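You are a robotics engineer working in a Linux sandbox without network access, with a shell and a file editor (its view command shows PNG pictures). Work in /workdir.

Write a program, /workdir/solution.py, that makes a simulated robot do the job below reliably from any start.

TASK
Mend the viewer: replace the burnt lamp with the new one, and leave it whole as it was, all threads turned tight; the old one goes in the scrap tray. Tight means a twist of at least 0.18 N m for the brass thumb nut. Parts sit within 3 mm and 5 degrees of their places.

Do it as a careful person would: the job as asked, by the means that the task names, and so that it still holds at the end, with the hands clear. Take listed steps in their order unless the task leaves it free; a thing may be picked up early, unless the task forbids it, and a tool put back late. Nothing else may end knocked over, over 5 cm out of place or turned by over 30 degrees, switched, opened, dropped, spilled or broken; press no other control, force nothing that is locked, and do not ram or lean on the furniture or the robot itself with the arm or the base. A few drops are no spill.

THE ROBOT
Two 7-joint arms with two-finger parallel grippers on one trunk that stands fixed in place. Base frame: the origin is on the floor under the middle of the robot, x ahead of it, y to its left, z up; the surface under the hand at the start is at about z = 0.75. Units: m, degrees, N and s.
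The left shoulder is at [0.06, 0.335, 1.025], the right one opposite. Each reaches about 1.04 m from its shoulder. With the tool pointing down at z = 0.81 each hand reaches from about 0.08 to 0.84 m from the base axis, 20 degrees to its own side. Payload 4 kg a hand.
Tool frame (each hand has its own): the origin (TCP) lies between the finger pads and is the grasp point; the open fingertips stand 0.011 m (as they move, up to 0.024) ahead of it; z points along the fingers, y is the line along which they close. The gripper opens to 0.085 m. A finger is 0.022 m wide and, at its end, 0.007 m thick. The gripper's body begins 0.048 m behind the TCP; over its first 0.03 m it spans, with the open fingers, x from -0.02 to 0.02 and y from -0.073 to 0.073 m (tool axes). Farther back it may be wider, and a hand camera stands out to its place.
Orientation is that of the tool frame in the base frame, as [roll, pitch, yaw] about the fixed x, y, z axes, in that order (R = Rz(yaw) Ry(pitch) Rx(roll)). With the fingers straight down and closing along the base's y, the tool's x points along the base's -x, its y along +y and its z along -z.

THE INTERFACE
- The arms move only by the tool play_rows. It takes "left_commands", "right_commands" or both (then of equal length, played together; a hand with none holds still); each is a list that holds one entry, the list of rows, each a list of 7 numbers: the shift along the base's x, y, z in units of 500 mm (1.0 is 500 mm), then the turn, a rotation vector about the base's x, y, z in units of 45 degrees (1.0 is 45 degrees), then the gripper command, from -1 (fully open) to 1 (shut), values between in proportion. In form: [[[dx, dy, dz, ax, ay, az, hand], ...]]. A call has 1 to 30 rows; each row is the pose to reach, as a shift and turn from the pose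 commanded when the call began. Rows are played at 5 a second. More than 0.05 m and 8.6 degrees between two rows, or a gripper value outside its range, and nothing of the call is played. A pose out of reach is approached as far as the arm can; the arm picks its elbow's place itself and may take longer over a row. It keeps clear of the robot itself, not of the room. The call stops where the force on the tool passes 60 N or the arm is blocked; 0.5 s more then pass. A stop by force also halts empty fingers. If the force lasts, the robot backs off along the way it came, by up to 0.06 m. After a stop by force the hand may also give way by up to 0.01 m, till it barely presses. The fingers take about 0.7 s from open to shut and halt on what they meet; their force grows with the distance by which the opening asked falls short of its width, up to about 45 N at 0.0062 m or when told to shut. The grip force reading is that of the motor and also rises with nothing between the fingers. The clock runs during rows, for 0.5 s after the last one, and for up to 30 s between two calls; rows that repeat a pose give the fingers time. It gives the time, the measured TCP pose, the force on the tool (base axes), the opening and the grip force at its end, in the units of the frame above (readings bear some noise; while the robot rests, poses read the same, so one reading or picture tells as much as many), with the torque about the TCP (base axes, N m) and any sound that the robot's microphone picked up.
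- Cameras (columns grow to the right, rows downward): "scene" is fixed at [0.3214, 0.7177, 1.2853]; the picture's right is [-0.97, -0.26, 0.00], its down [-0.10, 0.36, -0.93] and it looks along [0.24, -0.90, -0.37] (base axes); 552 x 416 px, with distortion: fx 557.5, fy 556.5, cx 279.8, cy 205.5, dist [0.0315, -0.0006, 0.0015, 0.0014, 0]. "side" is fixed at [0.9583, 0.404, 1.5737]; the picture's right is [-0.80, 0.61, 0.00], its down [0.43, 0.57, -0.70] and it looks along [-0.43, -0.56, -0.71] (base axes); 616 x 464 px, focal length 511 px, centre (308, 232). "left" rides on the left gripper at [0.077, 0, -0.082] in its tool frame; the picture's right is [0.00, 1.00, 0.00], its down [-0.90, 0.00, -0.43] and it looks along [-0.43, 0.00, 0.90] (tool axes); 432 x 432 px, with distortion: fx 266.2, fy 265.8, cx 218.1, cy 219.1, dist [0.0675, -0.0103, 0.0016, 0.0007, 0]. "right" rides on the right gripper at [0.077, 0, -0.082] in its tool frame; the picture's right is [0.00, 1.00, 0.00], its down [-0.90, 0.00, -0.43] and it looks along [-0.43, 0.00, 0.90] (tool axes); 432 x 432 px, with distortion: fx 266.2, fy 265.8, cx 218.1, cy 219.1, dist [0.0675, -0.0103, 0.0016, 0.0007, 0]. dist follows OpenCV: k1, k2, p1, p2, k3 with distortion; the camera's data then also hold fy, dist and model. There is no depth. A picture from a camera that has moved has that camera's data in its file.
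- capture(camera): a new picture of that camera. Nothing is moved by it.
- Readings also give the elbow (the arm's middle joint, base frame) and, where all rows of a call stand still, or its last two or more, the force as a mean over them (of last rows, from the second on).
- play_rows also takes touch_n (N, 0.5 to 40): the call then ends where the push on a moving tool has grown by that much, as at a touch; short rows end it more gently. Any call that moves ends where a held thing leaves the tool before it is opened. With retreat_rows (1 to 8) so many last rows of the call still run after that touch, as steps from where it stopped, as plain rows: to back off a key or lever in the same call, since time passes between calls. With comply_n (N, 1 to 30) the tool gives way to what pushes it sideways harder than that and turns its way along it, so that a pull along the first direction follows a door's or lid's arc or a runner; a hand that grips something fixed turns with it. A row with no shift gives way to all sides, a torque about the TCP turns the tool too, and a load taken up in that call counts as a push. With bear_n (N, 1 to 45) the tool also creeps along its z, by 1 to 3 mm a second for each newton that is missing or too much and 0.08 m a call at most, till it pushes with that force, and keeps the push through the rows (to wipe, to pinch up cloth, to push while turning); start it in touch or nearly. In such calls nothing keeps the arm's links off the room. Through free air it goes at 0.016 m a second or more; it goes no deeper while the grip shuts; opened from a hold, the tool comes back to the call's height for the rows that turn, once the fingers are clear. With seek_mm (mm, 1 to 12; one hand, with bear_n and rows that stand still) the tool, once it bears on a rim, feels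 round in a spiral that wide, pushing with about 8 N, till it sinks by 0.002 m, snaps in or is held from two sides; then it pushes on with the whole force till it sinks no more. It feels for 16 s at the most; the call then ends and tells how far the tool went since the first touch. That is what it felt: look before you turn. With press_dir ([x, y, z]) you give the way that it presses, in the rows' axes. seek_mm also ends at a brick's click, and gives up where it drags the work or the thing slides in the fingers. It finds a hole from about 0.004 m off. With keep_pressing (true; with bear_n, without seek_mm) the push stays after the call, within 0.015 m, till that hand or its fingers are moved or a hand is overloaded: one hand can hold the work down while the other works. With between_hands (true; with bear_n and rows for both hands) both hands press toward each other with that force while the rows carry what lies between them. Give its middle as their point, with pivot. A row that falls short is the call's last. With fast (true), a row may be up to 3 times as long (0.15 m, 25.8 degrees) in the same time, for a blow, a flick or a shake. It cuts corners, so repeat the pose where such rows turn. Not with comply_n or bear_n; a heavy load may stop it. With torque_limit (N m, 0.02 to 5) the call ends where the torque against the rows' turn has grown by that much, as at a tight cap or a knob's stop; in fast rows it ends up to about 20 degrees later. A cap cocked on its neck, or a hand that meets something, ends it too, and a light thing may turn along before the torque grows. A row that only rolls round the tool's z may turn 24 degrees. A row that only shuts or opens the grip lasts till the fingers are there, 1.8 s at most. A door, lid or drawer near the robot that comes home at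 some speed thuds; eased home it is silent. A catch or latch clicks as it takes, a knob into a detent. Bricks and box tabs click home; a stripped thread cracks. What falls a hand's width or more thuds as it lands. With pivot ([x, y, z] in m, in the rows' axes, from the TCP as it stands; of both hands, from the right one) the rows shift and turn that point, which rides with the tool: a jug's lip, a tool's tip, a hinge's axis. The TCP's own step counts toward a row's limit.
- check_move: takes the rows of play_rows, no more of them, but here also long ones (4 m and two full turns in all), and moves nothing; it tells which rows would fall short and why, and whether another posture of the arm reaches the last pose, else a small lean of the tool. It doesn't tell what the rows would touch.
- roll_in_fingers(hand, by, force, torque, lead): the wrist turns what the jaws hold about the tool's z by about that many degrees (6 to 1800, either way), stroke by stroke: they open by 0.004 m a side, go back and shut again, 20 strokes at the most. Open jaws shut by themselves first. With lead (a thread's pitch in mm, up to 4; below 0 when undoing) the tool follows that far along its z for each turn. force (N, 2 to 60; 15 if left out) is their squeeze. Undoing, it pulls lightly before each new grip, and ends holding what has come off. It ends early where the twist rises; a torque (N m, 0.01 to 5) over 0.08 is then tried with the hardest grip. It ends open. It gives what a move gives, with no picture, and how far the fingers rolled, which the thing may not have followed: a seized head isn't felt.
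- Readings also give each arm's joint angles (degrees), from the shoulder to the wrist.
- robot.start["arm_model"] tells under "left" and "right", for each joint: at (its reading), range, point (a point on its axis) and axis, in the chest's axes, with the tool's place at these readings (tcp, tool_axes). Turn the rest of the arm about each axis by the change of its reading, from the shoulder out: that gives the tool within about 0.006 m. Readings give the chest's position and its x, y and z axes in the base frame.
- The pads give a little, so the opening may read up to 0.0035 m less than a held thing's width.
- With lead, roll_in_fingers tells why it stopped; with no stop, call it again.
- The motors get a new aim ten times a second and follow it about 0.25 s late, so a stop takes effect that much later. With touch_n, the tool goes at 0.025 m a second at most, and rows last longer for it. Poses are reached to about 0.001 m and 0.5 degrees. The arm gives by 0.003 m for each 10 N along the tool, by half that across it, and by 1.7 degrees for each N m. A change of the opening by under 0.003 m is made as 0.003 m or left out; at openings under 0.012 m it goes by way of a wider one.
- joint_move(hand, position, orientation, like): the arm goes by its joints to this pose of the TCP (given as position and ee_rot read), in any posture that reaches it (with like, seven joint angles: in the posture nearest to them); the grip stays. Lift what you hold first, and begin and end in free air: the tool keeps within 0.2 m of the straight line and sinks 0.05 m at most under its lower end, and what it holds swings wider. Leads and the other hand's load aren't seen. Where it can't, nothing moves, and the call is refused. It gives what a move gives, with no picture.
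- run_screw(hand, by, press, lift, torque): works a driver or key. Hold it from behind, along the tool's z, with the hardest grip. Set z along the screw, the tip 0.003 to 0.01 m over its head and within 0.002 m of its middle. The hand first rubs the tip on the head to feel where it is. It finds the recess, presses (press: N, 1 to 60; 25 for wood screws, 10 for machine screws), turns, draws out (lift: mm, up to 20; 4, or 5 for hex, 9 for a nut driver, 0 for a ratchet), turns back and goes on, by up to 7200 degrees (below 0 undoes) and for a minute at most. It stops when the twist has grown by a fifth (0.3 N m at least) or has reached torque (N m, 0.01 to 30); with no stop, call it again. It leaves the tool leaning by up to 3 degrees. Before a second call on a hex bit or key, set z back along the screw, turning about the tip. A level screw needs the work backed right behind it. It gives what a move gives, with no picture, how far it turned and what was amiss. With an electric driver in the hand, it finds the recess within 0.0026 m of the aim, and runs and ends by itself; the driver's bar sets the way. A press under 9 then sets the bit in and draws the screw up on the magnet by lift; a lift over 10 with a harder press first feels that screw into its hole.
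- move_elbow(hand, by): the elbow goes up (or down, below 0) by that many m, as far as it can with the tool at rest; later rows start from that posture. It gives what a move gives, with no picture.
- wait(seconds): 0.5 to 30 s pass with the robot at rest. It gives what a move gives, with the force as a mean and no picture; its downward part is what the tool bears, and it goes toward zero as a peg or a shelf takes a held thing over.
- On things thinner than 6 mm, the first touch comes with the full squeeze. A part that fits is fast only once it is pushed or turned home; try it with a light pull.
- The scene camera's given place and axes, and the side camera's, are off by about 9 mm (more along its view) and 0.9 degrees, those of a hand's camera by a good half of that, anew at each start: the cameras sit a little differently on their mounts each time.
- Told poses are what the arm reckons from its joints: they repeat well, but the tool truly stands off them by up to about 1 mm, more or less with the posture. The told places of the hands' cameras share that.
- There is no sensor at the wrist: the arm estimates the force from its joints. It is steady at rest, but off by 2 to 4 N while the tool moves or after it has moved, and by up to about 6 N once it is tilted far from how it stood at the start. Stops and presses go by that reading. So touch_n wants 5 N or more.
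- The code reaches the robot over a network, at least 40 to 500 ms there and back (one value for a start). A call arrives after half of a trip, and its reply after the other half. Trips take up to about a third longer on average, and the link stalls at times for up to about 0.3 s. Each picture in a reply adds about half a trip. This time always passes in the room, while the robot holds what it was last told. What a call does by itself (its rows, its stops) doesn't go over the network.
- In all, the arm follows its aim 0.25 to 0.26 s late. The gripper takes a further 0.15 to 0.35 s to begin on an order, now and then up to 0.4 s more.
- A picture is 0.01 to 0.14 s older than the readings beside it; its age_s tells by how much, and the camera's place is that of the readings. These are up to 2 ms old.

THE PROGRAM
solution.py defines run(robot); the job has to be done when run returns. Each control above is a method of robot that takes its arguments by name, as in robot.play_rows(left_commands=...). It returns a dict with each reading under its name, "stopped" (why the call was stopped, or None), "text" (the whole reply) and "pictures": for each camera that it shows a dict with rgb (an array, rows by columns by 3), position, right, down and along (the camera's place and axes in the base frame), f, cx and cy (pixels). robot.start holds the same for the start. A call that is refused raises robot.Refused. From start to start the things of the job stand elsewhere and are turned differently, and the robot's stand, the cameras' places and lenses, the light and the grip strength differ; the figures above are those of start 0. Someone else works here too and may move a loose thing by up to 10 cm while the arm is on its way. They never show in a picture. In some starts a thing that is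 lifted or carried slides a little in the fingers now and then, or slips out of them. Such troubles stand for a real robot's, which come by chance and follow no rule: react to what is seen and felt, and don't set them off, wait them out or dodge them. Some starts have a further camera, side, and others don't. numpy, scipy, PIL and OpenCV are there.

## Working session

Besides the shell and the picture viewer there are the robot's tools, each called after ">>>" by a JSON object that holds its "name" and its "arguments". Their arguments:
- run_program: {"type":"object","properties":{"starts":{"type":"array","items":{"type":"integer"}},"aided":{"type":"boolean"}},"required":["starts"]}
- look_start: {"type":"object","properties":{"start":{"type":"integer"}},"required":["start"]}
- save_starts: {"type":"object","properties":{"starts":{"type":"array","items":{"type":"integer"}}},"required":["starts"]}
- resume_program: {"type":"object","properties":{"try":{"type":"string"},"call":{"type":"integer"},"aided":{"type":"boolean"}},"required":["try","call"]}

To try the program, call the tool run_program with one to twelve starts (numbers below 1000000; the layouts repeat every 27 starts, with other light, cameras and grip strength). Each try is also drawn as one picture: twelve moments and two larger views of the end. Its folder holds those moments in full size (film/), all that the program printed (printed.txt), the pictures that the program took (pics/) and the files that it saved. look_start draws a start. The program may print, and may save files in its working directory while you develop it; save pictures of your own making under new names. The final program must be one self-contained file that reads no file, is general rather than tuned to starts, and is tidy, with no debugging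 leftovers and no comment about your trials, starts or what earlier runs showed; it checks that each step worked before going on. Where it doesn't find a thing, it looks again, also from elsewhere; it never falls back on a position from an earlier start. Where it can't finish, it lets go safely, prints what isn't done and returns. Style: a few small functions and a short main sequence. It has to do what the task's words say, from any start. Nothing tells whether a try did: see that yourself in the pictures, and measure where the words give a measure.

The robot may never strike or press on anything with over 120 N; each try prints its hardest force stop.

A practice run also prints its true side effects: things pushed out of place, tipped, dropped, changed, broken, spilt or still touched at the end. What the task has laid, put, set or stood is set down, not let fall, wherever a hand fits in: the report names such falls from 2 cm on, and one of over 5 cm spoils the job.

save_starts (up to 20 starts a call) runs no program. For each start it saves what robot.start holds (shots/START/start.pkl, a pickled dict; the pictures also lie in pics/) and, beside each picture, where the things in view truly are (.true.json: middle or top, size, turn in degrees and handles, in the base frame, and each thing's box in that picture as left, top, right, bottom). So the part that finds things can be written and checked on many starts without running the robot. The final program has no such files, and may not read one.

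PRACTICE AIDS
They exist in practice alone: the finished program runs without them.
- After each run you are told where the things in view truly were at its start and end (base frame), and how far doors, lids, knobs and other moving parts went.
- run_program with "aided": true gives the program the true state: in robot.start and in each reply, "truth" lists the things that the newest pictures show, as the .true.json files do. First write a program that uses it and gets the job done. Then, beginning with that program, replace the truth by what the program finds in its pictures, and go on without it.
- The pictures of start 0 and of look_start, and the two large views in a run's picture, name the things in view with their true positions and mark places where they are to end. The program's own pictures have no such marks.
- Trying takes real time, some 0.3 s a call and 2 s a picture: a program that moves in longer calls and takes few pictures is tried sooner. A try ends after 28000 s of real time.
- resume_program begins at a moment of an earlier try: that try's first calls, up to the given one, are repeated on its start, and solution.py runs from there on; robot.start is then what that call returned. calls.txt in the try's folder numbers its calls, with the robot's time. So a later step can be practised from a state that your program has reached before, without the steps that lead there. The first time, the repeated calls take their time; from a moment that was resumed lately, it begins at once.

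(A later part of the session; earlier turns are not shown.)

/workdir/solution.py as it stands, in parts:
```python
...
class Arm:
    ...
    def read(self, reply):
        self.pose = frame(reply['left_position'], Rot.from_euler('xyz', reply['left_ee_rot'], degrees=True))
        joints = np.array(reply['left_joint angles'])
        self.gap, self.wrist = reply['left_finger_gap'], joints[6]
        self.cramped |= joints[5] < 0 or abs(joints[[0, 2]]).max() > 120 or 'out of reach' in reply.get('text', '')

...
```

```bash
cd /workdir && cat src/f_job.py
```

```text
# ---------------------------------------------------------------- the work

NUDGES = 0.001 * np.array([(0, 0, 0), (0, 0, 0), (1, 0, 0), (-1, 0, 0), (0, 1, 0), (0, -1, 0)])
TWIST = 0.24      # N m; a nut that resists this is tight
STILL = 0.0025    # one picture can't tell a smaller shift of the viewer from none


class Job:
    def __init__(self, robot):
        self.robot, self.arm, self.bench = robot, Arm(robot), Bench()
        self.held, self.grip, self.imprint = None, None, None

    def hold(self, part, grip=None):
        self.held, self.grip = part, grip
        self.arm.least_gap = grip.width - 0.008 if part else 0.0
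        self.arm.steer_by(grip.tip if part else self.arm.tip)

    def travel(self, point, yaw, lean):
        """Go to the point, or as close above it as is safe, over whatever stands between."""
        arm, opening = self.arm, 0.0 if self.held else OPEN
        body = hand_hull(self.grip.width if self.held else OPEN)
        if self.held:
            body = np.vstack([body, self.held.body(self.grip.pose(self.held))])
        heights = grown(self.bench.heights(self.held), 0.0175)
        path = [(arm.state(), arm.aim)] + arm.leg(arm.state(), 0.02 if self.held else 0.03, point=point, yaw=yaw, lean=lean, opening=opening)
        lacks = [0.022 - headroom(carry(pose, body), heights) for _, pose in path]
        levels = np.array([state['point'][2] for state, _ in path])
        safe = ndimage.maximum_filter1d(levels + lacks, 3)
        levels = np.maximum(levels, np.minimum(np.maximum.accumulate(safe), np.maximum.accumulate(safe[::-1])[::-1]))
        legs = [{**state, 'point': at(state['point'], level)} for (state, _), level in zip(path, levels)]
        if levels[0] > arm.point[2] + 0.003:
            arm.go(point=legs[0]['point'], step=0.012 if self.held else 0.025)
        arm.move(*legs[1:])

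    # ------------------------------------------------------------ looking

    def picture(self):
        shot = self.robot.capture(camera='left')['pictures']['left']
        if self.held:
            self.held.pose = self.arm.pose @ self.grip.pose(self.held)
        return Picture(shot, self.arm.pose, self.arm.gap, self.bench.mount)

    def look(self, point, yaw, lean):
        """A picture from this point; a long part in the hand is held aside so that it hides less."""
        if self.held and not self.held.round:
            point = min((point + spin(yaw).apply((0.03, y, 0)) for y in (-0.085, 0.085)), key=lambda spot: apart(spot, SHOULDER))
        self.travel(point, yaw, lean)
        return self.picture()

    def overview(self, *places):
        """Pictures from high above these places."""
        points = sorted((at(place, 1.08) for place in places), key=lambda point: point[1], reverse=bool(self.arm.point[1] > 0))
        return [self.look(point, heading(point - SHOULDER) / 2 + 180, 12.0) for point in points]

    def strip(self, x):
        return self.overview(*((x, y) for y in (0.22, 0.0, -0.22)))

    def views(self, point, distance, stands):
        """Pictures with the fingers pointing at the point, from these yaws and leans."""
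        stands = sorted(stands, reverse=bool(self.arm.yaw > np.mean(stands, axis=0)[0]))
        stands = [(point - tool_turn(yaw, lean).apply(distance * UP), yaw, lean) for yaw, lean in stands]
        free = [stand for stand in stands if not hemmed_in(tool_pose(*stand, self.arm.tip)[0])]
        return [self.look(*stand) for stand in free or stands]

    def confirm(self, picture, thing):
        """Fit a thing to a picture of where it should be. It counts as lost if it isn't there."""
        bench = self.bench
        group, others = bench.scene(thing)
        lead, pose, culprit = group[0], group[0].pose, group[0]
        score = refine([picture], group, others, LEVEL, spans=(4, 3, 2) if lead is bench.base else (8, 5, 3, 2))
        if score > SURE and thing.seated:
            score, culprit = agreement([picture], [thing], bench.things(thing)), thing
        note_fit('confirm', thing, score, thing.pose if thing is not lead else pose); note('shift %.1f' % (1e3 * lead.shift(pose))) if lead is bench.base and lead.shift(pose) > 0.0012 else 0  #D
        if score < SURE or lead is bench.base and lead.shift(pose) < STILL:
            bench.put(lead, pose)
        if score < SURE:
            culprit.lose()
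            raise Failed(f'the {culprit.name} is not where it should be')

    def look_closely(self, thing):
        """Look at a guess from three sides and settle how the thing lies. Gives how well it fits."""
        bench, body = self.bench, thing.body()
        point = body.mean(axis=0)
        middle = heading(point - SHOULDER) + 180 + 25 * np.sin(2 * len(self.arm.snags))
        pictures = self.views(point, 0.1 + thing.kind.size, [(middle - 75, -12), (middle, 12), (middle + 75, -12)])
        places = [place for place in bench.patches(pictures, thing) if apart(place, point) < 0.04 + thing.kind.size]
        score, pose = bench.guesses(pictures, thing, [at(thing.waist(), body[:, 2].min()), *places[:2]])[0]
        bench.put(thing, pose)
        if thing.seat is not None:
            score = bench.try_leaning(pictures, thing, score)
            thing.tumbled |= thing.tilt() > 15
            if thing.tumbled:
                bench.right_way_up(pictures, thing)
            score = max(score, bench.try_seat(pictures, thing, score))
        note_fit('close', thing, score, pose)  #D
        return score

    def sightings(self, thing, last, pictures):
        """Likely poses of a thing: round its last place first, then all over the bench."""
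        bench = self.bench
        for x in (None, 0.54, 0.42, 0.64):
            pictures = self.strip(x) if x else pictures or self.overview(last[:3, 3])
            guesses = bench.guesses(pictures, thing, bench.patches(pictures, thing))
            if not x and thing.seat is not None and last is not None and apart(last[:3, 3], bench.seat_of(thing)[:3, 3]) < 0.01:
                guesses.insert(0, (1, bench.seat_of(thing)))
            note('search', thing.name, x, [(round(float(score), 2), pose[:3, 3].round(3).tolist()) for score, pose in guesses])  #D
            yield from (pose for score, pose in guesses[:3] if score > 0.15)
            bench.put(thing, last)

    def search(self, thing, pictures=None):
        """Find a thing anew. A doubtful fit is taken only if no good one turns up."""
        bench, last = self.bench, thing.pose
        best = SURE, last, False
        thing.lose()
        try:
            for pose in self.sightings(thing, last, pictures):
                bench.put(thing, pose)
                try:
                    best = max(best, (self.look_closely(thing), thing.pose, thing.seated), key=lambda fit: fit[0])
                except Failed:
                    self.arm.go_home()
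                thing.seated = False
                if best[0] > GOOD:
                    break
        finally:
            bench.put(thing, last)
        score, pose, thing.seated = best
        if score == SURE:
            raise Hopeless(f'the {thing.name} is not to be found')
        end_for_end = last is not None and not thing.round and not thing.seated and pose[:3, 0] @ last[:3, 0] < 0
        bench.put(thing, pose @ frame(rot=spin(180 * end_for_end)))
        thing.lost = False

    def survey(self):
        """Find the viewer, true up the camera on it, then find the tray, the new lamp and the free mat."""
        bench, far = self.bench, []
        for x in (0.54, 0.62, 0.46):
            far += self.strip(x)
            for score, pose in bench.guesses(far[-3:], bench.base, bench.patches(far[-3:], bench.base))[:1]:
                bench.put(bench.base, pose)
                point = bench.base.place
                yaws = np.clip(yaws_at(point, heading(pose[:3, 0]) + np.arange(45, 360, 90)), *yaws_at(point)[[0, -1]])
                close = self.views(point, 0.225, [(yaw, 0.0) for yaw in yaws])
                score = bench.calibrate(close, far)
                note_fit('calibrated', bench.base, score, pose); note(bench.mount)  #D
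                if score > 0.45:
                    bench.note_free(close + far)
                    self.search(bench.tray, far)
                    self.search(bench.new_lamp, far)
                    bench.note_free([])
                    bench.in_reach &= grown(np.uint8(bench.free), 0.005) > 0
                    return
                bench.mount[:] = np.eye(4)
        raise Hopeless('the viewer is not to be found')

    def check_hold(self, picture):
        """Allow for a slide of the held part in the fingers. Gives how far it has moved since the last look."""
        part, before = self.held, self.held.pose
        self.hold(part, self.imprint.grip_in(picture))
        part.pose = self.arm.pose @ self.grip.pose(part)
        note_fit('held', part, 0, before)  #D
        return part.shift(before)

    # ------------------------------------------------------------ threads

    def swing(self, nut):
        """The yaws between which the hand can turn the nut and stay true to its axis."""
        middle, lean = heading(nut.place - SHOULDER) + 180, nut_lean(nut, nut.pose)
        half = max([30] + [half for half in range(30, 136, 5)
                           if tool_pose(nut.waist(), middle + half, lean, grip_on(nut, 0, lean).tip)[1] < 3.2])
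        return middle - half, middle + half

    def regrip(self, nut, yaw):
        """Let go of the nut, wind the hand to this yaw and grip it again."""
        arm, lean = self.arm, nut_lean(nut, nut.pose)
        grip = grip_on(nut, yaw, lean)
        self.hold(None)
        arm.go(opening=grip.width + SLACK)
        arm.steer_by(grip.tip)
        arm.move({'point': nut.waist() + (0.015 if lean else 0.003) * UP, 'lean': lean},
                 {'yaw': yaw, 'turn': 8 if lean else 23}, {}, {'point': nut.waist(), 'step': 0.008})
        self.close_on(nut, grip)

    def turn(self, nut, yaw, pace, **options):
        """Turn the held nut to this yaw, following its thread. False if the turn was stopped."""
        arm, start = self.arm, self.arm.yaw

        def height(end):
            return np.clip(nut.seat[2, 3] + (end - start) / 360 * PITCH, NUT_DOWN, NUT_UP)

        point = arm.point + (height(yaw) - nut.seat[2, 3]) * UP
        done = arm.play([{'point': point, 'yaw': yaw, 'turn': min(pace, 6) if arm.lean else pace}], **options)
        nut.seat[2, 3] = height(arm.yaw)
        self.bench.put(self.bench.base, self.bench.base.pose)
        return done

    def pulls_free(self):
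        start, height = self.arm.point, self.arm.height()
        for lift, least in ((0.004, 0.0008), (0.009, 0.006)):
            self.arm.go(point=start + lift * UP)
            if self.arm.height() < height + least:
                self.arm.go(point=start)
                return False
        return True

    def unscrew(self, nut):
        low, high = self.swing(nut)
        for _ in range(int(3600 / (high - low))):
            self.turn(nut, high, 23)
            if nut.seat[2, 3] > NUT_UP - 0.0008 and self.pulls_free():
                nut.seat[2, 3] = NUT_UP
                return
            self.regrip(nut, low)
        raise Failed('the nut does not come off')

    def run_down(self, nut):
        """Turn the nut down as far as it came up and no farther, or it would pull the bridge askew."""
        low, high = self.swing(nut)
        for stroke in range(int(3600 / (high - low))):
            self.turn(nut, max(low, self.arm.yaw - (nut.seat[2, 3] - NUT_DOWN) / PITCH * 360), 23 if stroke else 8)
            if nut.seat[2, 3] < NUT_DOWN + 0.0001:
                return
            self.regrip(nut, high)
        raise Failed('the nut does not run down')

    def tighten(self, nut):
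        """Turn slowly till the nut has resisted three times running, then on till the pads slip round it."""
        (low, high), resisted = self.swing(nut), 0
        for _ in range(int(1500 / (high - low)) + 7):
            self.regrip(nut, high)
            resisted = 0 if self.turn(nut, low, 6, torque_limit=TWIST) else resisted + 1
            note('tighten', resisted, round(high - self.arm.yaw))  #D
            if resisted >= 3 and self.arm.yaw > high - 30:
                for _ in range(2):
                    self.regrip(nut, high)
                    self.turn(nut, high - 60, 6)
                nut.tight = True
                return
        raise Failed('the nut does not tighten')

    # ------------------------------------------------------------ handling

    def close_on(self, part, grip):
        self.arm.go(opening=0.0)
        if abs(self.arm.gap - grip.width + 0.0005) > (0.004 if part.tilt() < 6 else 0.006):
            part.lose()
            raise Failed(f'the fingers missed the {part.name}')
        self.hold(part, grip)

    def taking(self, part, goal):
        way = Planner(self.bench, part, self.arm).taking(goal)
        if not way:
            raise Failed(f'there is no room to take the {part.name}')
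        self.arm.steer_by(way[3].tip)
        return way[1:]

    def grasp(self, part, goal):
        arm, (yaw, lean, _) = self.arm, self.taking(part, goal)
        self.confirm(self.look(part.waist() + 0.06 * UP, yaw, lean), part)
        yaw, lean, grip = self.taking(part, goal)
        if abs(yaw - arm.yaw) > 10 or abs(lean - arm.lean) > 5:
            self.travel(part.waist() + 0.06 * UP, yaw, lean)
        arm.go(point=at(part.waist(), arm.point[2]), yaw=yaw, lean=lean, opening=grip.width + SLACK)
        if not arm.lower(part.waist()):
            part.lost = not part.seated
            raise Failed(f'the fingers met something on the way to the {part.name}')
        self.close_on(part, grip)

    def shove(self, part, start, end, yaw, lean):
        """Push a part toward the open mat with shut fingers."""
        arm, part.lost = self.arm, True
        arm.steer_by(FINGERTIP)
        self.travel(start, yaw, lean)
        arm.go(opening=0.0)
        if arm.lower(start):
            arm.play([{'point': end, 'step': 0.005}], touch_n=8)
        arm.snags.append(arm.target)
        arm.go(point=arm.point + 0.2 * (start - arm.point))
        arm.go(point=at(arm.point, part.body()[:, 2].max() + 0.03))

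    def lift_off(self, part):
        """Free the gripped part and note how it looks in the fingers."""
        if part.name == 'nut' and part.seated:
            self.unscrew(part)
        lay_loose = not part.seated and part.tilt() < 6
        part.seated = part.tight = part.buried = False
        picture, others, pose = self.picture(), self.bench.scene(part)[1], part.pose
        if part is self.bench.plate and lay_loose:    # the fingers can't feel if it was moved lengthwise
            fit, part.pose = refine([picture], [part], others, SNUG, spans=(3, 2)), pose
            note('plate check %.2f' % fit)  #D
            if fit < SURE:
                self.hold(None)
                part.lose()
                raise Failed('the plate is not gripped in its middle')
        self.imprint = Imprint(picture, part, self.grip, others)

    def descend(self, point, within=0.002):
        """Bring the held part's waist over this point and down to it, with the part level."""
        arm = self.arm
        arm.go(point=at(point, max(point[2], arm.point[2])), lean=self.grip.lean)
        if arm.point[2] > point[2] + 0.001 and not arm.lower(point, within=within):
            raise Failed(f'the {self.held.name} met something on its way down')

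    def slips_in(self, part, point):
        """Lower the held part till its waist is at this point. True if it went all the way."""
        arm = self.arm
        if part.name == 'nut':
            arm.lower(point - 0.002 * UP, 0.0015)
            return arm.height() < point[2] + 0.003
        if not arm.lower(point + (part.mouth() - 0.005) * UP, 0.0015, 7) or self.check_hold(self.picture()) > 0.003:
            return False
        arm.lower(point)
        self.check_hold(self.picture())
        return part.waist()[2] < point[2] + 0.003 and part.tilt() < 6

    def insert(self, part):
        """Put the held part onto its post or ring, feeling for the way in."""
        bench, arm, point = self.bench, self.arm, part.waist(self.bench.seat_of(part))
        self.descend(point + (part.mouth() + 0.01) * UP)
        for nudge in NUDGES:
            self.check_hold(self.picture())
            self.descend(point + nudge + (part.mouth() + 0.004) * UP)
            if self.slips_in(part, point + nudge):
                part.seated = True
                return bench.put(bench.base, bench.base.pose)
            note('nudge', part.name)  #D
            arm.go(point=at(arm.point, point[2] + part.mouth() + 0.01), step=0.01)
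        bench.base.lost = True
        raise Failed(f'the {part.name} does not go into its place')

    def set_down(self, part, pose, support):
        arm, place = self.arm, part.waist(pose)
        self.check_hold(self.picture())
        self.descend(part.waist(Planner(self.bench, part, arm).resting(self.grip, place, arm.yaw, support)), within=0.012)
        part.pose = arm.pose @ self.grip.pose(part)
        part.pose = part.resting(part.waist(), squared(part.rot), support)

    def landing(self, part, goal):
        way = Planner(self.bench, part, self.arm).landing(self.grip, goal)
        if not way:
            raise Failed(f'there is no room to set down the {part.name}')
        return way[1:]

    def place(self, goal):
        part, bench = self.held, self.bench
        if goal != ASIDE:
            pose, yaw = self.landing(part, goal)
            picture = self.look(part.waist(pose) + (part.mouth() + 0.03) * UP, yaw, self.grip.lean)
            self.check_hold(picture)
            self.confirm(picture, bench.base if goal == SEAT else bench.tray)
        pose, yaw = self.landing(part, goal)
        self.travel(part.waist(pose), yaw, self.grip.lean)
        if goal == SEAT:
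            self.insert(part)
            if part.name == 'nut':
                self.run_down(part)
        else:
            self.set_down(part, pose, TABLE + TRAY_FLOOR * (goal == TRAY))

    def release(self, part):
        """Let go of the part and see that it stands where it was put."""
        self.let_go()
        picture = self.look(part.waist() + 0.06 * UP, self.arm.yaw, self.arm.lean)
        try:
            self.confirm(picture, part)
        except Failed:
            part.lose()
            raise
        if self.bench.has_arrived(part, TRAY):
            self.confirm(picture, self.bench.tray)

    def let_go(self):
        self.hold(None)
        self.arm.go(opening=min(OPEN, max(self.arm.gap + SLACK, self.arm.opening)))

    def sort_out(self):
        """Untwist the arm, find what is not known and set aside what a mishap has left in the hand."""
        part = self.held
        if part and (part.seated or self.arm.gap < self.arm.least_gap):
            part.pose, part.tumbled = self.arm.pose @ self.grip.pose(part), True
            part.lose()
            self.hold(None)
        if not self.held and not self.arm.opening:
            self.let_go()
        if self.arm.cramped:
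            self.arm.go_home()
        if self.bench.new_lamp.pose is None:
            self.survey()
        for thing in self.bench.things():
            if thing.lost:
                self.search(thing)
        if self.held:
            self.place(ASIDE)
            self.release(part)

    def get_at(self, part):
        """Make a part that can't be gripped accessible: clear away what lies on it or beside it, or push it out."""
        bench, arm = self.bench, self.arm
        way = not part.seated and cheapest(Planner(bench, part, arm).shoves())
        loose = [other for other in bench.neighbours(part) if Planner(bench, other, arm).taking(ASIDE)]
        covers = [other for other in reversed(bench.stack)
                  if other.seated and not part.seated and apart(part.place, bench.base.place) < 0.15]
        note('shove', part.name, way, len(loose), len(covers))  #D
        if way and not loose and (len(arm.snags) < 6 or not covers):
            self.shove(part, *way[1:])
        elif loose or covers:
            part.buried = True
            self.advance((loose or covers)[0], ASIDE)
            part.lost = not part.seated
        else:
            part.lose()
            raise Failed(f'there is no room to take the {part.name}')

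    def advance(self, part, goal):
        """Take a part one stage toward its goal. One that lies over is first stood up on the mat."""
        planner, lay_over = Planner(self.bench, part, self.arm), part.tilt() > 45
        goal = next((goal for goal in (goal, ASIDE) if planner.taking(goal)), None)
        note('==', part.name, goal)  #D
        if not goal:
            return self.get_at(part)
        self.grasp(part, goal)
        if goal == TIGHT:
            self.tighten(part)
        else:
            self.lift_off(part)
            self.place(goal)
        self.release(part)
        part.lost = lay_over and goal == ASIDE

    def mend(self):
        """Work through the steps, starting over when something slips, jams or has been moved."""
        tries = Counter()
        while steps := self.bench.steps_left():
            part, goal = step = steps[0]
            if not tries[step]:
                self.arm.snags.clear()
            tries[step] += 1
            if tries[step] > 20:
                raise Hopeless(f'the {part.name} could not be set {goal}')
            try:
                self.sort_out()
                if self.bench.steps_left()[:1] == [step]:
                    self.advance(part, goal)
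            except (Failed, self.robot.Refused) as mishap:
                print(f'Starting over: {mishap}.')
                note('!! mishap', mishap)  #D
                self.arm.snags.append(self.arm.target)

    def withdraw(self):
        """Set down what the hand still holds and take the hand up and away."""
        for step in (lambda: self.held and not self.held.seated and self.place(ASIDE), self.let_go,
                     lambda: self.travel(at(self.arm.point, max(1.06, self.arm.point[2])), self.arm.yaw, 0.0)):
            try:
                step()
            except (Failed, self.robot.Refused) as mishap:
                print(f'While withdrawing: {mishap}.')


def run(robot):
    job = Job(robot)
    try:
        park_right_arm(robot, job.arm)
        job.mend()
    except Hopeless as why:
        note(traceback.format_exc())  #D
        print(f'Stopped, because {why}. Not done:', ', '.join(f'{part.name} {goal}' for part, goal in job.bench.steps_left()))
    job.withdraw()
```

```bash
cd /workdir && cat src/b_vision.py ed.py build.py lg.sh drop.py; python3 build.py final; cp solution.py v/final_024.py; python3 -c "import ast;ast.parse(open('solution.py').read());print('ok')"
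```

```text
# ---------------------------------------------------------------- seeing

def colour_masks(rgb):
    smooth = cv2.GaussianBlur(rgb.astype(np.float32) / 255, (0, 0), 1.0)
    hue, sat, val = cv2.split(cv2.cvtColor(smooth, cv2.COLOR_RGB2HSV))
    green = (abs(hue - 163) < 17) & (sat > 0.3)
    mat_hue, mat_val = np.median(np.append(hue[green], 163)), np.median(np.append(val[green], 0.4))
    mat = (abs(hue - mat_hue) < 13) & (sat > 0.25)
    teal, blue = (abs(hue - mat_hue - 27) < 14) & (sat > 0.35), (abs(hue - 228) < 18) & (sat > 0.45)
    return {'mat': mat, 'teal': teal, 'blue': blue, 'other': ~(mat | teal | blue),
            'brass': (abs(hue - 45) < 17) & (sat > 0.45) & (val > 0.7 * mat_val),
            'pale': ((sat < 0.25) | (abs(hue - 50) < 20) & (val > 1.8 * mat_val)) & (val > mat_val),
            'black': (sat < 0.35) & (val < 1.1 * mat_val)}


def sample(image, pixels):
    grid = np.moveaxis(pixels, -1, 0)[::-1]
    return ndimage.map_coordinates(image, grid, order=1, output=np.float32)


class Picture:
    """A picture from the hand camera. The mount's error is shared by all pictures."""

    def __init__(self, shot, tool_pose, gap, mount):
        axes = np.column_stack([shot['right'], shot['down'], shot['along']])
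        self.told, self.mount = frame(shot['position'], Rot.from_matrix(axes)), mount
        self.focal, self.centre = np.array([shot['f'], shot['fy']]), np.array([shot['cx'], shot['cy']])
        self.dist, self.size = np.array(shot['dist'], float), np.array(shot['rgb'].shape[1::-1])
        self.hand = Thing('hand', solids=fingers(gap), pose=tool_pose)
        self.masks = {name: mask.astype(np.uint8) for name, mask in colour_masks(shot['rgb']).items()}
        self.tones = cv2.split(cv2.GaussianBlur(np.sqrt(shot['rgb'].astype(np.float32) / 255), (0, 0), 0.8))

    @property
    def camera(self):
        return self.told @ self.mount

    def project(self, points, camera=None):
        local = carry(np.linalg.inv(self.camera if camera is None else camera), points)
        x, y = np.moveaxis(np.clip(local[..., :2] / np.maximum(local[..., 2:], 1e-3), -1.2, 1.2), -1, 0)
        k1, k2, p1, p2 = self.dist[:4]
        r2 = x * x + y * y
        gain = 1 + r2 * (k1 + r2 * k2) + 2 * (p1 * y + p2 * x)
        return np.stack([x * gain + p2 * r2, y * gain + p1 * r2], axis=-1) * self.focal + self.centre

    def shows(self, points, things):
        pixels = self.project(points)
        seen = np.all((pixels > 3) & (pixels < self.size - 4), axis=1)
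        for thing in [self.hand, *things]:
            seen &= ~thing.hides(points, self.camera[:3, 3])
        return seen

    def edges(self, group, others):
        """The group's visible edge points and the directions across them in the picture."""
        points, along = [], []
        for thing in group:
            for solid in thing.solids:
                spots, ways = solid.edges(thing.own(self.camera[:3, 3]))
                points.append(carry(thing.pose, spots))
                along.append(ways @ thing.pose[:3, :3].T)
        points, along = np.vstack(points), np.vstack(along)
        seen = self.shows(points, group + others)
        step = self.project(points[seen] + 1e-4 * along[seen]) - self.project(points[seen])
        return points[seen], step[:, ::-1] * (1, -1) / (np.linalg.norm(step, axis=1)[:, None] + 1e-12)

    def faces(self, group, others):
        """The group's visible face points, by colour."""
        found = {}
        for thing in group:
            for colour, spots in (face for solid in thing.solids for face in solid.faces(thing.lying()) if face[0]):
                found.setdefault(colour, []).append(carry(thing.pose, spots))
        found = {colour: np.vstack(spots) for colour, spots in found.items()}
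        return {colour: spots[self.shows(spots, group + others)] for colour, spots in found.items()}

    def contrast(self, pixels, across):
        """How sharply the colour changes across these pixels."""
        return np.sqrt(sum((sample(tone, pixels + across) - sample(tone, pixels - across)) ** 2
                           for tone in self.tones))

    def nearest_edges(self, pixels, across, span):
        """The edge pixel that best matches each pixel, and how clear it is (0 to 1)."""
        steps = np.arange(-span - 1, span + 1.1, 0.5)
        profile = self.contrast(pixels[:, None] + steps[:, None] * across[:, None], across[:, None] * 0.75)
        before, middle, after = profile[:, :-2], profile[:, 1:-1], profile[:, 2:]
        clear = np.where((middle >= before) & (middle > after), middle ** 2 / (middle ** 2 + 0.03 ** 2), 0)
        best = np.arange(len(pixels)), np.argmax(clear * np.exp(-0.5 * (steps[1:-1] / span) ** 2), axis=1)
        bend = np.minimum(before[best] - 2 * middle[best] + after[best], -1e-9)
        shift = steps[1:-1][best[1]] + np.clip(0.25 * (before[best] - after[best]) / bend, -0.5, 0.5)
        return pixels + shift[:, None] * across, clear[best]


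def refine(pictures, group, others, slack, axes=None, spans=(5, 3, 2), mount_slack=0):
    """Move the group (and the camera's mount) till its edges match the pictures.

    slack gives the likely error of the shift and the turn, in the given axes or the base's.
    """
    axes = frame(group[0].place) if axes is None else axes
    back, slack = np.linalg.inv(axes), np.r_[slack, np.zeros(6) + mount_slack]
    free = np.flatnonzero(slack)
    starts, mounted = [thing.pose for thing in group], pictures[0].mount.copy()
    motion, guess = np.eye(4), np.zeros(len(free))

    def moved(values):
        full = np.zeros(12)
        full[free] = values * slack[free]
        return axes @ twist(full[:6]) @ back, mounted @ twist(full[6:])

    def misfit(values):
        body, mount = moved(values)
        return np.concatenate([0.5 * values] + [
            clear * np.sum((picture.project(carry(body, points), picture.told @ mount) - found) * across, axis=1)
            for picture, points, across, found, clear in matches])

    for span in spans:
        matches = []
        for picture in pictures:
            points, across = picture.edges(group, others)
            matches.append((picture, carry(np.linalg.inv(motion), points), across,
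                            *picture.nearest_edges(picture.project(points), across, span)))
        guess = least_squares(misfit, guess, loss='cauchy', f_scale=0.3 * span, max_nfev=12).x
        motion, pictures[0].mount[:] = moved(guess)
        for thing, start in zip(group, starts):
            thing.pose = motion @ start
    return agreement(pictures, group, others)


def agreement(pictures, group, others):
    """The share of the group's edges that the pictures show, times the share of its colours."""
    edges, colours = [], []
    for picture in pictures:
        points, across = picture.edges(group, others)
        pixels = picture.project(points)
        found, clear = picture.nearest_edges(pixels, across, 1.5)
        edges.append(clear * np.exp(-0.5 * np.sum((found - pixels) ** 2, axis=1) / 1.5 ** 2))
        colours += [sample(picture.masks[colour], picture.project(spots))
                    for colour, spots in picture.faces(group, others).items()]
    edges, colours = np.concatenate(edges), np.concatenate(colours)
    return edges.sum() / (len(edges) + 3) * colours.sum() / (len(colours) + 1)


def sweep(pictures, group, others, radius, step):
    """Slide the group on the level to where its edges and colours match best."""
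    steps = np.arange(-radius, radius + 1e-6, step)
    shifts = np.array(list(product(steps, steps, [0])))[:, None]
    edges, colours = [], []
    for picture in pictures:
        points, across = picture.edges(group, others)
        few = slice(None, None, 1 + len(points) // 80)
        change = picture.contrast(picture.project(points[few] + shifts), across[few] * 2)
        edges.append(change / (change + 0.08))
        colours += [sample(picture.masks[colour], picture.project(spots[::1 + len(spots) // 40] + shifts))
                    for colour, spots in picture.faces(group, others).items()]
    edges, colours = np.hstack(edges), np.hstack(colours)
    scores = edges.sum(axis=1) / (edges.shape[1] + 3) * colours.sum(axis=1) / (colours.shape[1] + 1)
    for thing in group:
        thing.pose = frame(shifts[np.argmax(scores), 0]) @ thing.pose
    return scores.max()


def stands_out(pictures, thing):
    """The share of the thing's surroundings in the pictures that is of another colour than itself."""
    same = [np.zeros(1)]
    for picture in pictures:
        outline = cv2.convexHull(picture.project(thing.body()).astype(np.int32))
        patch = picture.masks[thing.kind.colour]
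        inner = cv2.dilate(cv2.fillConvexPoly(0 * patch, outline, 1), np.ones((7, 7)))
        same.append(patch[cv2.dilate(inner, np.ones((11, 11))) > inner])
    return 1 - np.concatenate(same).mean()


def pattern(pictures, thing, end):
    """By how much the top (1) or bottom (-1) of a round thing is more patterned than a plain face; 0 if unseen."""
    disc = np.vstack([share * thing.solids[0].a * around(np.arange(16) * np.pi / 8) for share in (0.1, 0.35, 0.55, 0.72)])
    points, spreads = carry(thing.pose, disc + (end > 0) * thing.length * UP), []
    for picture in pictures:
        sight = picture.camera[:3, 3] - points[0]
        if end * thing.pose[:3, 2] @ sight > 0.4 * np.linalg.norm(sight):
            spreads.append(max(np.ptp(np.percentile(sample(tone, picture.project(points)), (10, 90))) for tone in picture.tones))
    return np.median(spreads) - 0.05 if spreads else 0.0
A,B,C,D,E,F=['/workdir/src/'+x for x in ('a_base.py','b_vision.py','c_arm.py','d_bench.py','e_plan.py','f_job.py')]
def sub(f,a,b,n=1):
    s=open(f).read(); assert s.count(a)>=1,(f,a)
    if n: assert s.count(a)==n,(f,a,s.count(a))
    open(f,'w').write(s.replace(a,b))
def between(f,a,b,new):
    s=open(f).read(); i=s.index(a); j=s.index(b,i) if b else len(s)
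    open(f,'w').write(s[:i]+new+s[j:])
import glob,sys,re
src=''.join(open(f).read() for f in sorted(glob.glob('/workdir/src/[a-y]_*.py')))
if 'final' in sys.argv:
    src=''.join(l for l in src.splitlines(True) if not l.rstrip().endswith('#D'))
else:
    for a in sys.argv[1:]: src+=open(a).read()
    src+=open('/workdir/src/z_dev.py').read()
compile(src,'s','exec'); open('/workdir/solution.py','w').write(src); print(len(src.splitlines()),'lines')
#!/bin/bash
# lg.sh folder [from-pattern]: compact log without moves
grep -v '^  m \|^plan\|^ *\[\|^  pic' runs/$1/log.txt | cut -c1-${W:-170} | sed 's/  */ /g'

# ---- development: injected drops
DROP={'rng':None,'seen':set(),'left':None,'held':None}
def inject(robot,name,kw):
    j=DEV.get('job')
    if name!='play_rows' or 'left_commands' not in kw or not j: return None
    if DROP['rng'] is None: DROP['rng']=np.random.default_rng(int(robot.start['pictures']['left']['rgb'].astype(int).sum())%100000)
    rng=DROP['rng']; part=j.held
    if part is None or part.seated: DROP['held']=None; return None
    if DROP['held'] is not part:
        DROP['held']=part; key=(id(part),j.bench.has_arrived(j.bench.burnt_lamp,TRAY))
        DROP['left']=rng.uniform(0.04,0.2) if key not in DROP['seen'] and rng.random()<CHANCE else None; DROP['seen'].add(key)
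    rows=kw['left_commands'][0]
    if DROP['left'] is None or len(kw)>1: return None
    way=np.cumsum(0.5*np.linalg.norm(np.diff(np.vstack([np.zeros(3),np.array(rows)[:,:3]]),axis=0),axis=1))
    if way[-1]<=DROP['left']: DROP['left']-=way[-1]; return None
    n=int(np.argmax(way>DROP['left']))+1; DROP['left']=None
    g=1-2*min(OPEN,j.arm.gap+0.006)/OPEN
    rows=(rows[:max(0,n-2)]+[r[:6]+[g] for r in rows[max(0,n-2):n+1]])[:28]
    r=robot.play_rows(left_commands=[rows+[rows[-1]]]); r=dict(robot.play_rows(left_commands=[[[0,0,0,0,0,0,1]]]))
    note('INJECT',part.name,r['left_position'],r['left_finger_gap']); r['stopped']='injected'
    return r
CHANCE=0.2
1482 lines
ok
```

```bash
cd /workdir && ls runs | tail -12; wc -l runs/024_start148/log.txt; grep -n -E "mishap|==|INJECT|home" runs/024_start148/log.txt | cut -c1-150 | tail -70
```

```text
023_start141
023_start142
024_start138
024_start143
024_start144
024_start145
024_start146
024_start147
024_start148
024_start149
024_start150
024_start158
1712 runs/024_start148/log.txt
668:== diffuser aside
677:!! mishap the fingers met something on the way to the diffuser
784:== diffuser aside
793:!! mishap the fingers missed the diffuser
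901:== diffuser aside
910:!! mishap the fingers missed the diffuser
913:home [0.443  0.1999 1.1021] 180.0
1019:== diffuser aside
1028:!! mishap the fingers missed the diffuser
1042:== diffuser aside
1075:== diffuser aside
1080:!! mishap the diffuser is not where it should be
1092:== diffuser aside
1125:== diffuser aside
1148:home [0.4508 0.2003 1.1074] 179.8
1160:== burnt lamp into the tray
1189:== new lamp into its place
1200:INJECT new lamp [0.6355, 0.0562, 0.936] 0.0
1202:!! mishap the part slipped out of the fingers
1215:== new lamp aside
1248:== new lamp aside
1256:!! mishap the fingers met something on the way to the new lamp
1258:home [0.4501 0.2004 1.1021] 180.2
1270:== new lamp aside
1303:== new lamp into its place
1315:!! mishap the arm was stopped
1317:home [0.5942 0.078  0.9291] 223.5
1329:== new lamp into its place
1341:!! mishap the arm was stopped
1343:home [0.6406 0.1041 0.9124] 148.19930187326136
1356:== new lamp into its place
1368:!! mishap the arm was stopped
1370:home [0.642  0.0955 0.8803] 234.6031416931383
1372:!! mishap the arm was stopped
1374:home [0.6452 0.1004 0.8725] 233.09999999999997
1386:== new lamp into its place
1398:!! mishap the arm was stopped
1400:home [0.6418 0.0981 0.8956] 256.50366535704563
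1412:== new lamp into its place
1424:!! mishap the arm was stopped
1426:home [0.643  0.0985 0.8766] 247.10034906549595
1438:== new lamp into its place
1451:!! mishap the arm was stopped
1453:home [0.6431 0.1047 0.905 ] 140.8998254669862
1466:== new lamp into its place
1478:!! mishap the arm was stopped
1480:home [0.6425 0.1013 0.8864] 255.6
1493:== new lamp into its place
1505:!! mishap the arm was stopped
1507:home [0.6421 0.0925 0.838 ] 211.30034906549594
1520:== new lamp into its place
1532:!! mishap the arm was stopped
1534:home [0.6412 0.0922 0.8507] 210.79999999999998
1547:== new lamp into its place
1559:!! mishap the arm was stopped
1561:home [0.641  0.0918 0.8505] 210.49930185731142
1574:== new lamp into its place
1586:!! mishap the arm was stopped
1588:home [0.641  0.0955 0.8599] 207.89965093450405
1601:== new lamp into its place
1613:!! mishap the arm was stopped
1615:home [0.643  0.0963 0.8664] 188.40000000000003
1628:== new lamp into its place
1640:!! mishap the arm was stopped
1642:home [0.6402 0.0897 0.8307] 207.2
1655:== new lamp into its place
1667:!! mishap the arm was stopped
1669:home [0.6411 0.0929 0.8634] 211.69825462998688
1682:== new lamp into its place
1694:!! mishap the arm was stopped
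```

```bash
cd /workdir && sed -n 1300,1346p runs/024_start148/log.txt | cut -c1-260; cat src/z_dev.py | head -45
```

```text
  pic 368 call 998
FIT close new lamp 0.75 [0.4498 0.3545 0.75  ] tilt 0.0 moved [0. 0. 0.] err [-0.2 -0.5  0. ] tilt 0 dyaw 0.0
plan new lamp into its place ((np.float64(0.7231754880604333), np.float64(122.87015523534863), 0), array([0.    , 0.    , 0.0171]), 0.03, np.float64(-7.016709298534875e-15))
== new lamp into its place
plan new lamp into its place ((np.float64(0.7231754880604333), np.float64(122.87015523534863), 0), array([0.    , 0.    , 0.0171]), 0.03, np.float64(-7.016709298534875e-15))
  m t2117.5 [0.4498 0.3545 0.825 ] y123 l0.0 e0.0 err [-0.9 -0.5  0.3] r[0.2 0.  0. ] F[ 0.8 -1.4  2. ] gap 0.0853  
  pic 369 call 1000
FIT confirm new lamp 0.61 [0.4501 0.3542 0.75  ] tilt 0.0 moved [ 0.3 -0.3  0. ] err [ 0.1 -0.8  0. ] tilt 0 dyaw 0.0
plan new lamp into its place ((np.float64(0.5879222006727776), np.float64(122.82439642496014), 0), array([0.    , 0.    , 0.0171]), 0.03, np.float64(-7.016709298534876e-15))
  m t2119.3 [0.4501 0.3542 0.825 ] y123 l0.0 e0.0 err [-0.1 -0.9  0.6] r[ 0.3 -0.1 -0. ] F[ 1.  -1.5  2.1] gap 0.0440  
  m t2122.3 [0.4501 0.3542 0.765 ] y123 l0.0 e0.0 err [-0.3 -0.5  0.5] r[ 0.2  0.  -0. ] F[ 1.7 -0.1  4.3] gap 0.0440 {'touch_n': 10} 
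  m t2123.5 [0.4501 0.3542 0.765 ] y123 l0.0 e0.0 err [-0.6 -0.4  0.4] r[ 0.2  0.  -0. ] F[1.6 0.  4.6] gap 0.0300  
  pic 370 call 1004
  m t2124.7 [0.4501 0.3542 0.787 ] y123 l0.0 e0.0 err [-0.1 -0.6  1. ] r[ 0.3 -0.1 -0. ] F[-0.2 -0.6 -1.8] gap 0.0300  
  m t2129.3 [ 0.6349 -0.0057  0.893 ] y253 l-0.0 e0.0 err [-42.6  82.3  35.4] r[ -0.2  -0.3 -29.5] F[-0.5 -0.8  3.1] gap 0.0300  left hand out of reach, approached as far as the arm can: row 19 (row 19: joint 1 at its end (1 is at the shoulder); short by 0.016
!! mishap the arm was stopped
  m t2130.3 [0.5924 0.0765 1.1   ] y223 l0.0 e0.7 err [   2.     1.4 -170.9] r[0.2 0.7 0.5] F[-0.5 -1.5  1.2] gap 0.0300  left hand out of reach, approached as far as the arm can: row 2 (row 2: joint 1 at its end (1 is at the shoulder); short by 0.025 m and 1.
home [0.5942 0.078  0.9291] 223.5
  m t2133.7 [0.645 0.16  0.787] y210 l-0.0 e0.0 err [-0.2  0.6 -0.9] r[-0.2 -0.   0.1] F[0.  0.9 0.8] gap 0.0300  
  pic 371 call 1009
hold new lamp 57 zero 0.73 best 0.73 [0. 0.]
FIT held new lamp 0.00 [0.6448 0.1605 0.7711] tilt 0.2 moved [0. 0. 0.] err [0.8 0.5 0.1] tilt 0 dyaw 0.0
  m t2134.8 [0.645 0.16  0.787] y210 l-0.0 e0.0 err [-0.1  0.5 -0.4] r[-0.1 -0.1  0.1] F[0.2 1.1 0.9] gap 0.0300  
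  m t2136.4 [0.645 0.16  0.765] y210 l-0.0 e0.0 err [0.2 0.4 0.4] r[-0.1 -0.1  0.1] F[ 1.  -2.5  4.6] gap 0.0300 {'touch_n': 10} 
  m t2137.6 [0.645 0.16  0.765] y210 l-0.0 e0.0 err [-0.1  0.4 -0. ] r[-0.2 -0.1  0.1] F[ 1.8 -2.3  2.4] gap 0.0444  
  m t2139.3 [0.6452 0.1604 0.825 ] y210 l-0.0 e0.0 err [-0.   0.1 -0.2] r[-0.3 -0.2  0.1] F[ 1.2 -0.5 -0.5] gap 0.0853  
  pic 372 call 1014
FIT confirm new lamp 0.67 [0.6452 0.1596 0.75  ] tilt 0.0 moved [-0.  -0.8  0. ] err [ 0.2 -0.4  0. ] tilt 0 dyaw 0.0
plan new lamp into its place ((np.float64(0.22556999415361412), np.float64(133.31635864626304), 0), array([0.    , 0.    , 0.0171]), 0.03, np.float64(-4.9457103025221776e-08))
== new lamp into its place
plan new lamp into its place ((np.float64(0.22556999415361412), np.float64(133.31635864626304), 0), array([0.    , 0.    , 0.0171]), 0.03, np.float64(-4.9457103025221776e-08))
  m t2142.4 [0.6452 0.1596 0.825 ] y133 l0.0 e0.0 err [-0.2  0.6 -0.2] r[-0.1  0.1  0.1] F[ 0.  -1.7  2.5] gap 0.0853  
  pic 373 call 1016
FIT confirm new lamp 0.65 [0.6451 0.1594 0.75  ] tilt 0.0 moved [-0.1 -0.2  0. ] err [ 0.1 -0.6  0. ] tilt 0 dyaw 0.0
plan new lamp into its place ((np.float64(0.08773441413498352), np.float64(133.2963860833889), 0), array([0.    , 0.    , 0.0171]), 0.03, np.float64(-4.9470490932265204e-08))
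  m t2144.2 [0.6451 0.1594 0.825 ] y133 l0.0 e0.0 err [-0.1  0.8 -0.1] r[-0.1  0.1  0.1] F[ 0.  -1.4  2.5] gap 0.0444  
  m t2147.2 [0.6451 0.1594 0.765 ] y133 l0.0 e0.0 err [-0.2  0.1 -0.4] r[-0.2  0.2  0.1] F[-0.7 -1.   3.2] gap 0.0444 {'touch_n': 10} 
  m t2149.0 [0.6451 0.1594 0.765 ] y133 l0.0 e0.0 err [-0.2 -0.  -0.3] r[-0.2  0.2  0.1] F[-0.4 -0.8  3.2] gap 0.0291  
  pic 374 call 1020
  m t2150.2 [0.6451 0.1594 0.787 ] y133 l0.0 e0.0 err [-0.2  0.3  0.1] r[-0.2  0.2  0.1] F[ 0.9 -0.6 -0.5] gap 0.0291  
  m t2151.9 [ 0.6349 -0.0057  0.8659] y176 l-0.0 e0.0 err [  6.4 108.3  30.3] r[ -0.1   0.  -27.7] F[ 1.6 -1.3 -0.3] gap 0.0291  left hand out of reach, approached as far as the arm can: row 5 (row 5: joint 1 at its end (1 is at the shoulder); short by 0.028 m
!! mishap the arm was stopped
  m t2152.8 [0.6413 0.1026 1.1   ] y148 l0.0 e5.2 err [   0.7    1.  -187.5] r[1.6 4.6 0.4] F[-0.2  0.1  0.8] gap 0.0291  left hand out of reach, approached as far as the arm can: row 1 (row 1: joint 1 at its end (1 is at the shoulder); short by 0.009 m and 0.
home [0.6406 0.1041 0.9124] 148.19930187326136
  m t2155.8 [0.645 0.16  0.787] y150 l-0.0 e0.0 err [-0.1  0.7 -0.2] r[-0.   0.4  0.1] F[ 0.8 -3.3 -0.9] gap 0.0291  
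  pic 375 call 1025
hold new lamp 51 zero 0.70 best 0.71 [0. 2.]

# ---------------------------------------------------------------- development only
import pickle, traceback, time
np.set_printoptions(suppress=True,precision=4,linewidth=250)
LOG=open('log.txt','w'); DEV={'truth':None,'t':0}
def note(*a): print(*a,file=LOG,flush=True)
def note_move(s,rep,legs,options):
    extra=' | '.join(l for l in rep['text'].split('\n') if not l.startswith(('t:','left_','right_','chest','left joints','right joints','stops so far')))[:260]
    note('  m t%.1f %s y%.0f l%.1f e%.1f err %s r%s F%s gap %.4f %s %s'%(rep['t'],s.point,s.yaw,s.lean,tool_pose(s.point,s.yaw,s.lean,s.tip)[1],np.round((s.pose-s.aim)[:3,3]*1e3,1),np.round(turn_between(s.aim,s.pose),1),np.array(rep['left_force']),s.gap,options or '',extra))
def note_fit(tag,thing,score,before):
    top=max(s.high for s in thing.solids); c=carry(thing.pose,UP*(0.003 if thing.name=='tray' else top/2)); err=''
    ts=[t for t in DEV['truth'] or [] if t['name'].endswith(thing.name.split()[-1]) and ('top' if thing.name=='tray' else 'centre') in t]
    if ts:
        t=min(ts,key=lambda t:np.linalg.norm(c-t.get('centre',t.get('top')))); err='err %s tilt %s dyaw %.1f'%(np.round((c-t.get('centre',t.get('top')))*1e3,1),t.get('tilt'),0 if thing.round else (heading(thing.pose[:3,0])-t['yaw']+90)%180-90)
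    if tag=='held' and not err: return
    note('FIT',tag,thing.name,'%.2f'%score,thing.place,'tilt %.1f'%thing.tilt(),'moved',np.round((thing.place-before[:3,3])*1e3,1),err)
class Recorder:
    def __init__(s,robot):
        s.robot,s.start,s.Refused,s.calls,s.n=robot,robot.start,robot.Refused,[],0; s.keep('start',{},robot.start)
    def keep(s,name,kw,rep):
        r=dict(rep); DEV['t']=rep.get('t',DEV['t'])
        if name=='capture': DEV['truth']=rep.get('truth')
        if r.get('pictures'):
            r['pictures']={c:{**p,'rgb':cv2.imencode('.png',p['rgb'])[1].tobytes()} for c,p in r['pictures'].items()}
            if name=='capture':
                s.n+=1; note('  pic',s.n-1,'call',len(s.calls))
                j=DEV.get('job')
                if j: r['state']=dict(mount=j.bench.mount.copy(),things=[(t.pose,t.seated,t.lost,None if t.seat is None else t.seat.copy()) for t in (j.bench.base,j.bench.tray,*j.bench.parts)],held=j.held and j.bench.parts.index(j.held),grip=j.grip and tuple(j.grip),free=np.packbits(j.bench.free))
        with open('calls.pkl','ab') as f: pickle.dump((name,kw,r),f)
        s.calls.append(name)
    def __getattr__(s,name):
        def call(**kw):
            rep=('inject' in globals() and inject(s.robot,name,kw)) or getattr(s.robot,name)(**kw); s.keep(name,kw,rep); return rep
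        return call
_run=run; _init=Job.__init__
def _new(self,robot): _init(self,robot); DEV['job']=self
Job.__init__=_new
def run(robot):
    try: _run(Recorder(robot)); note('END t',DEV['t'])
    except Exception: note(traceback.format_exc()); print('CRASH')
```

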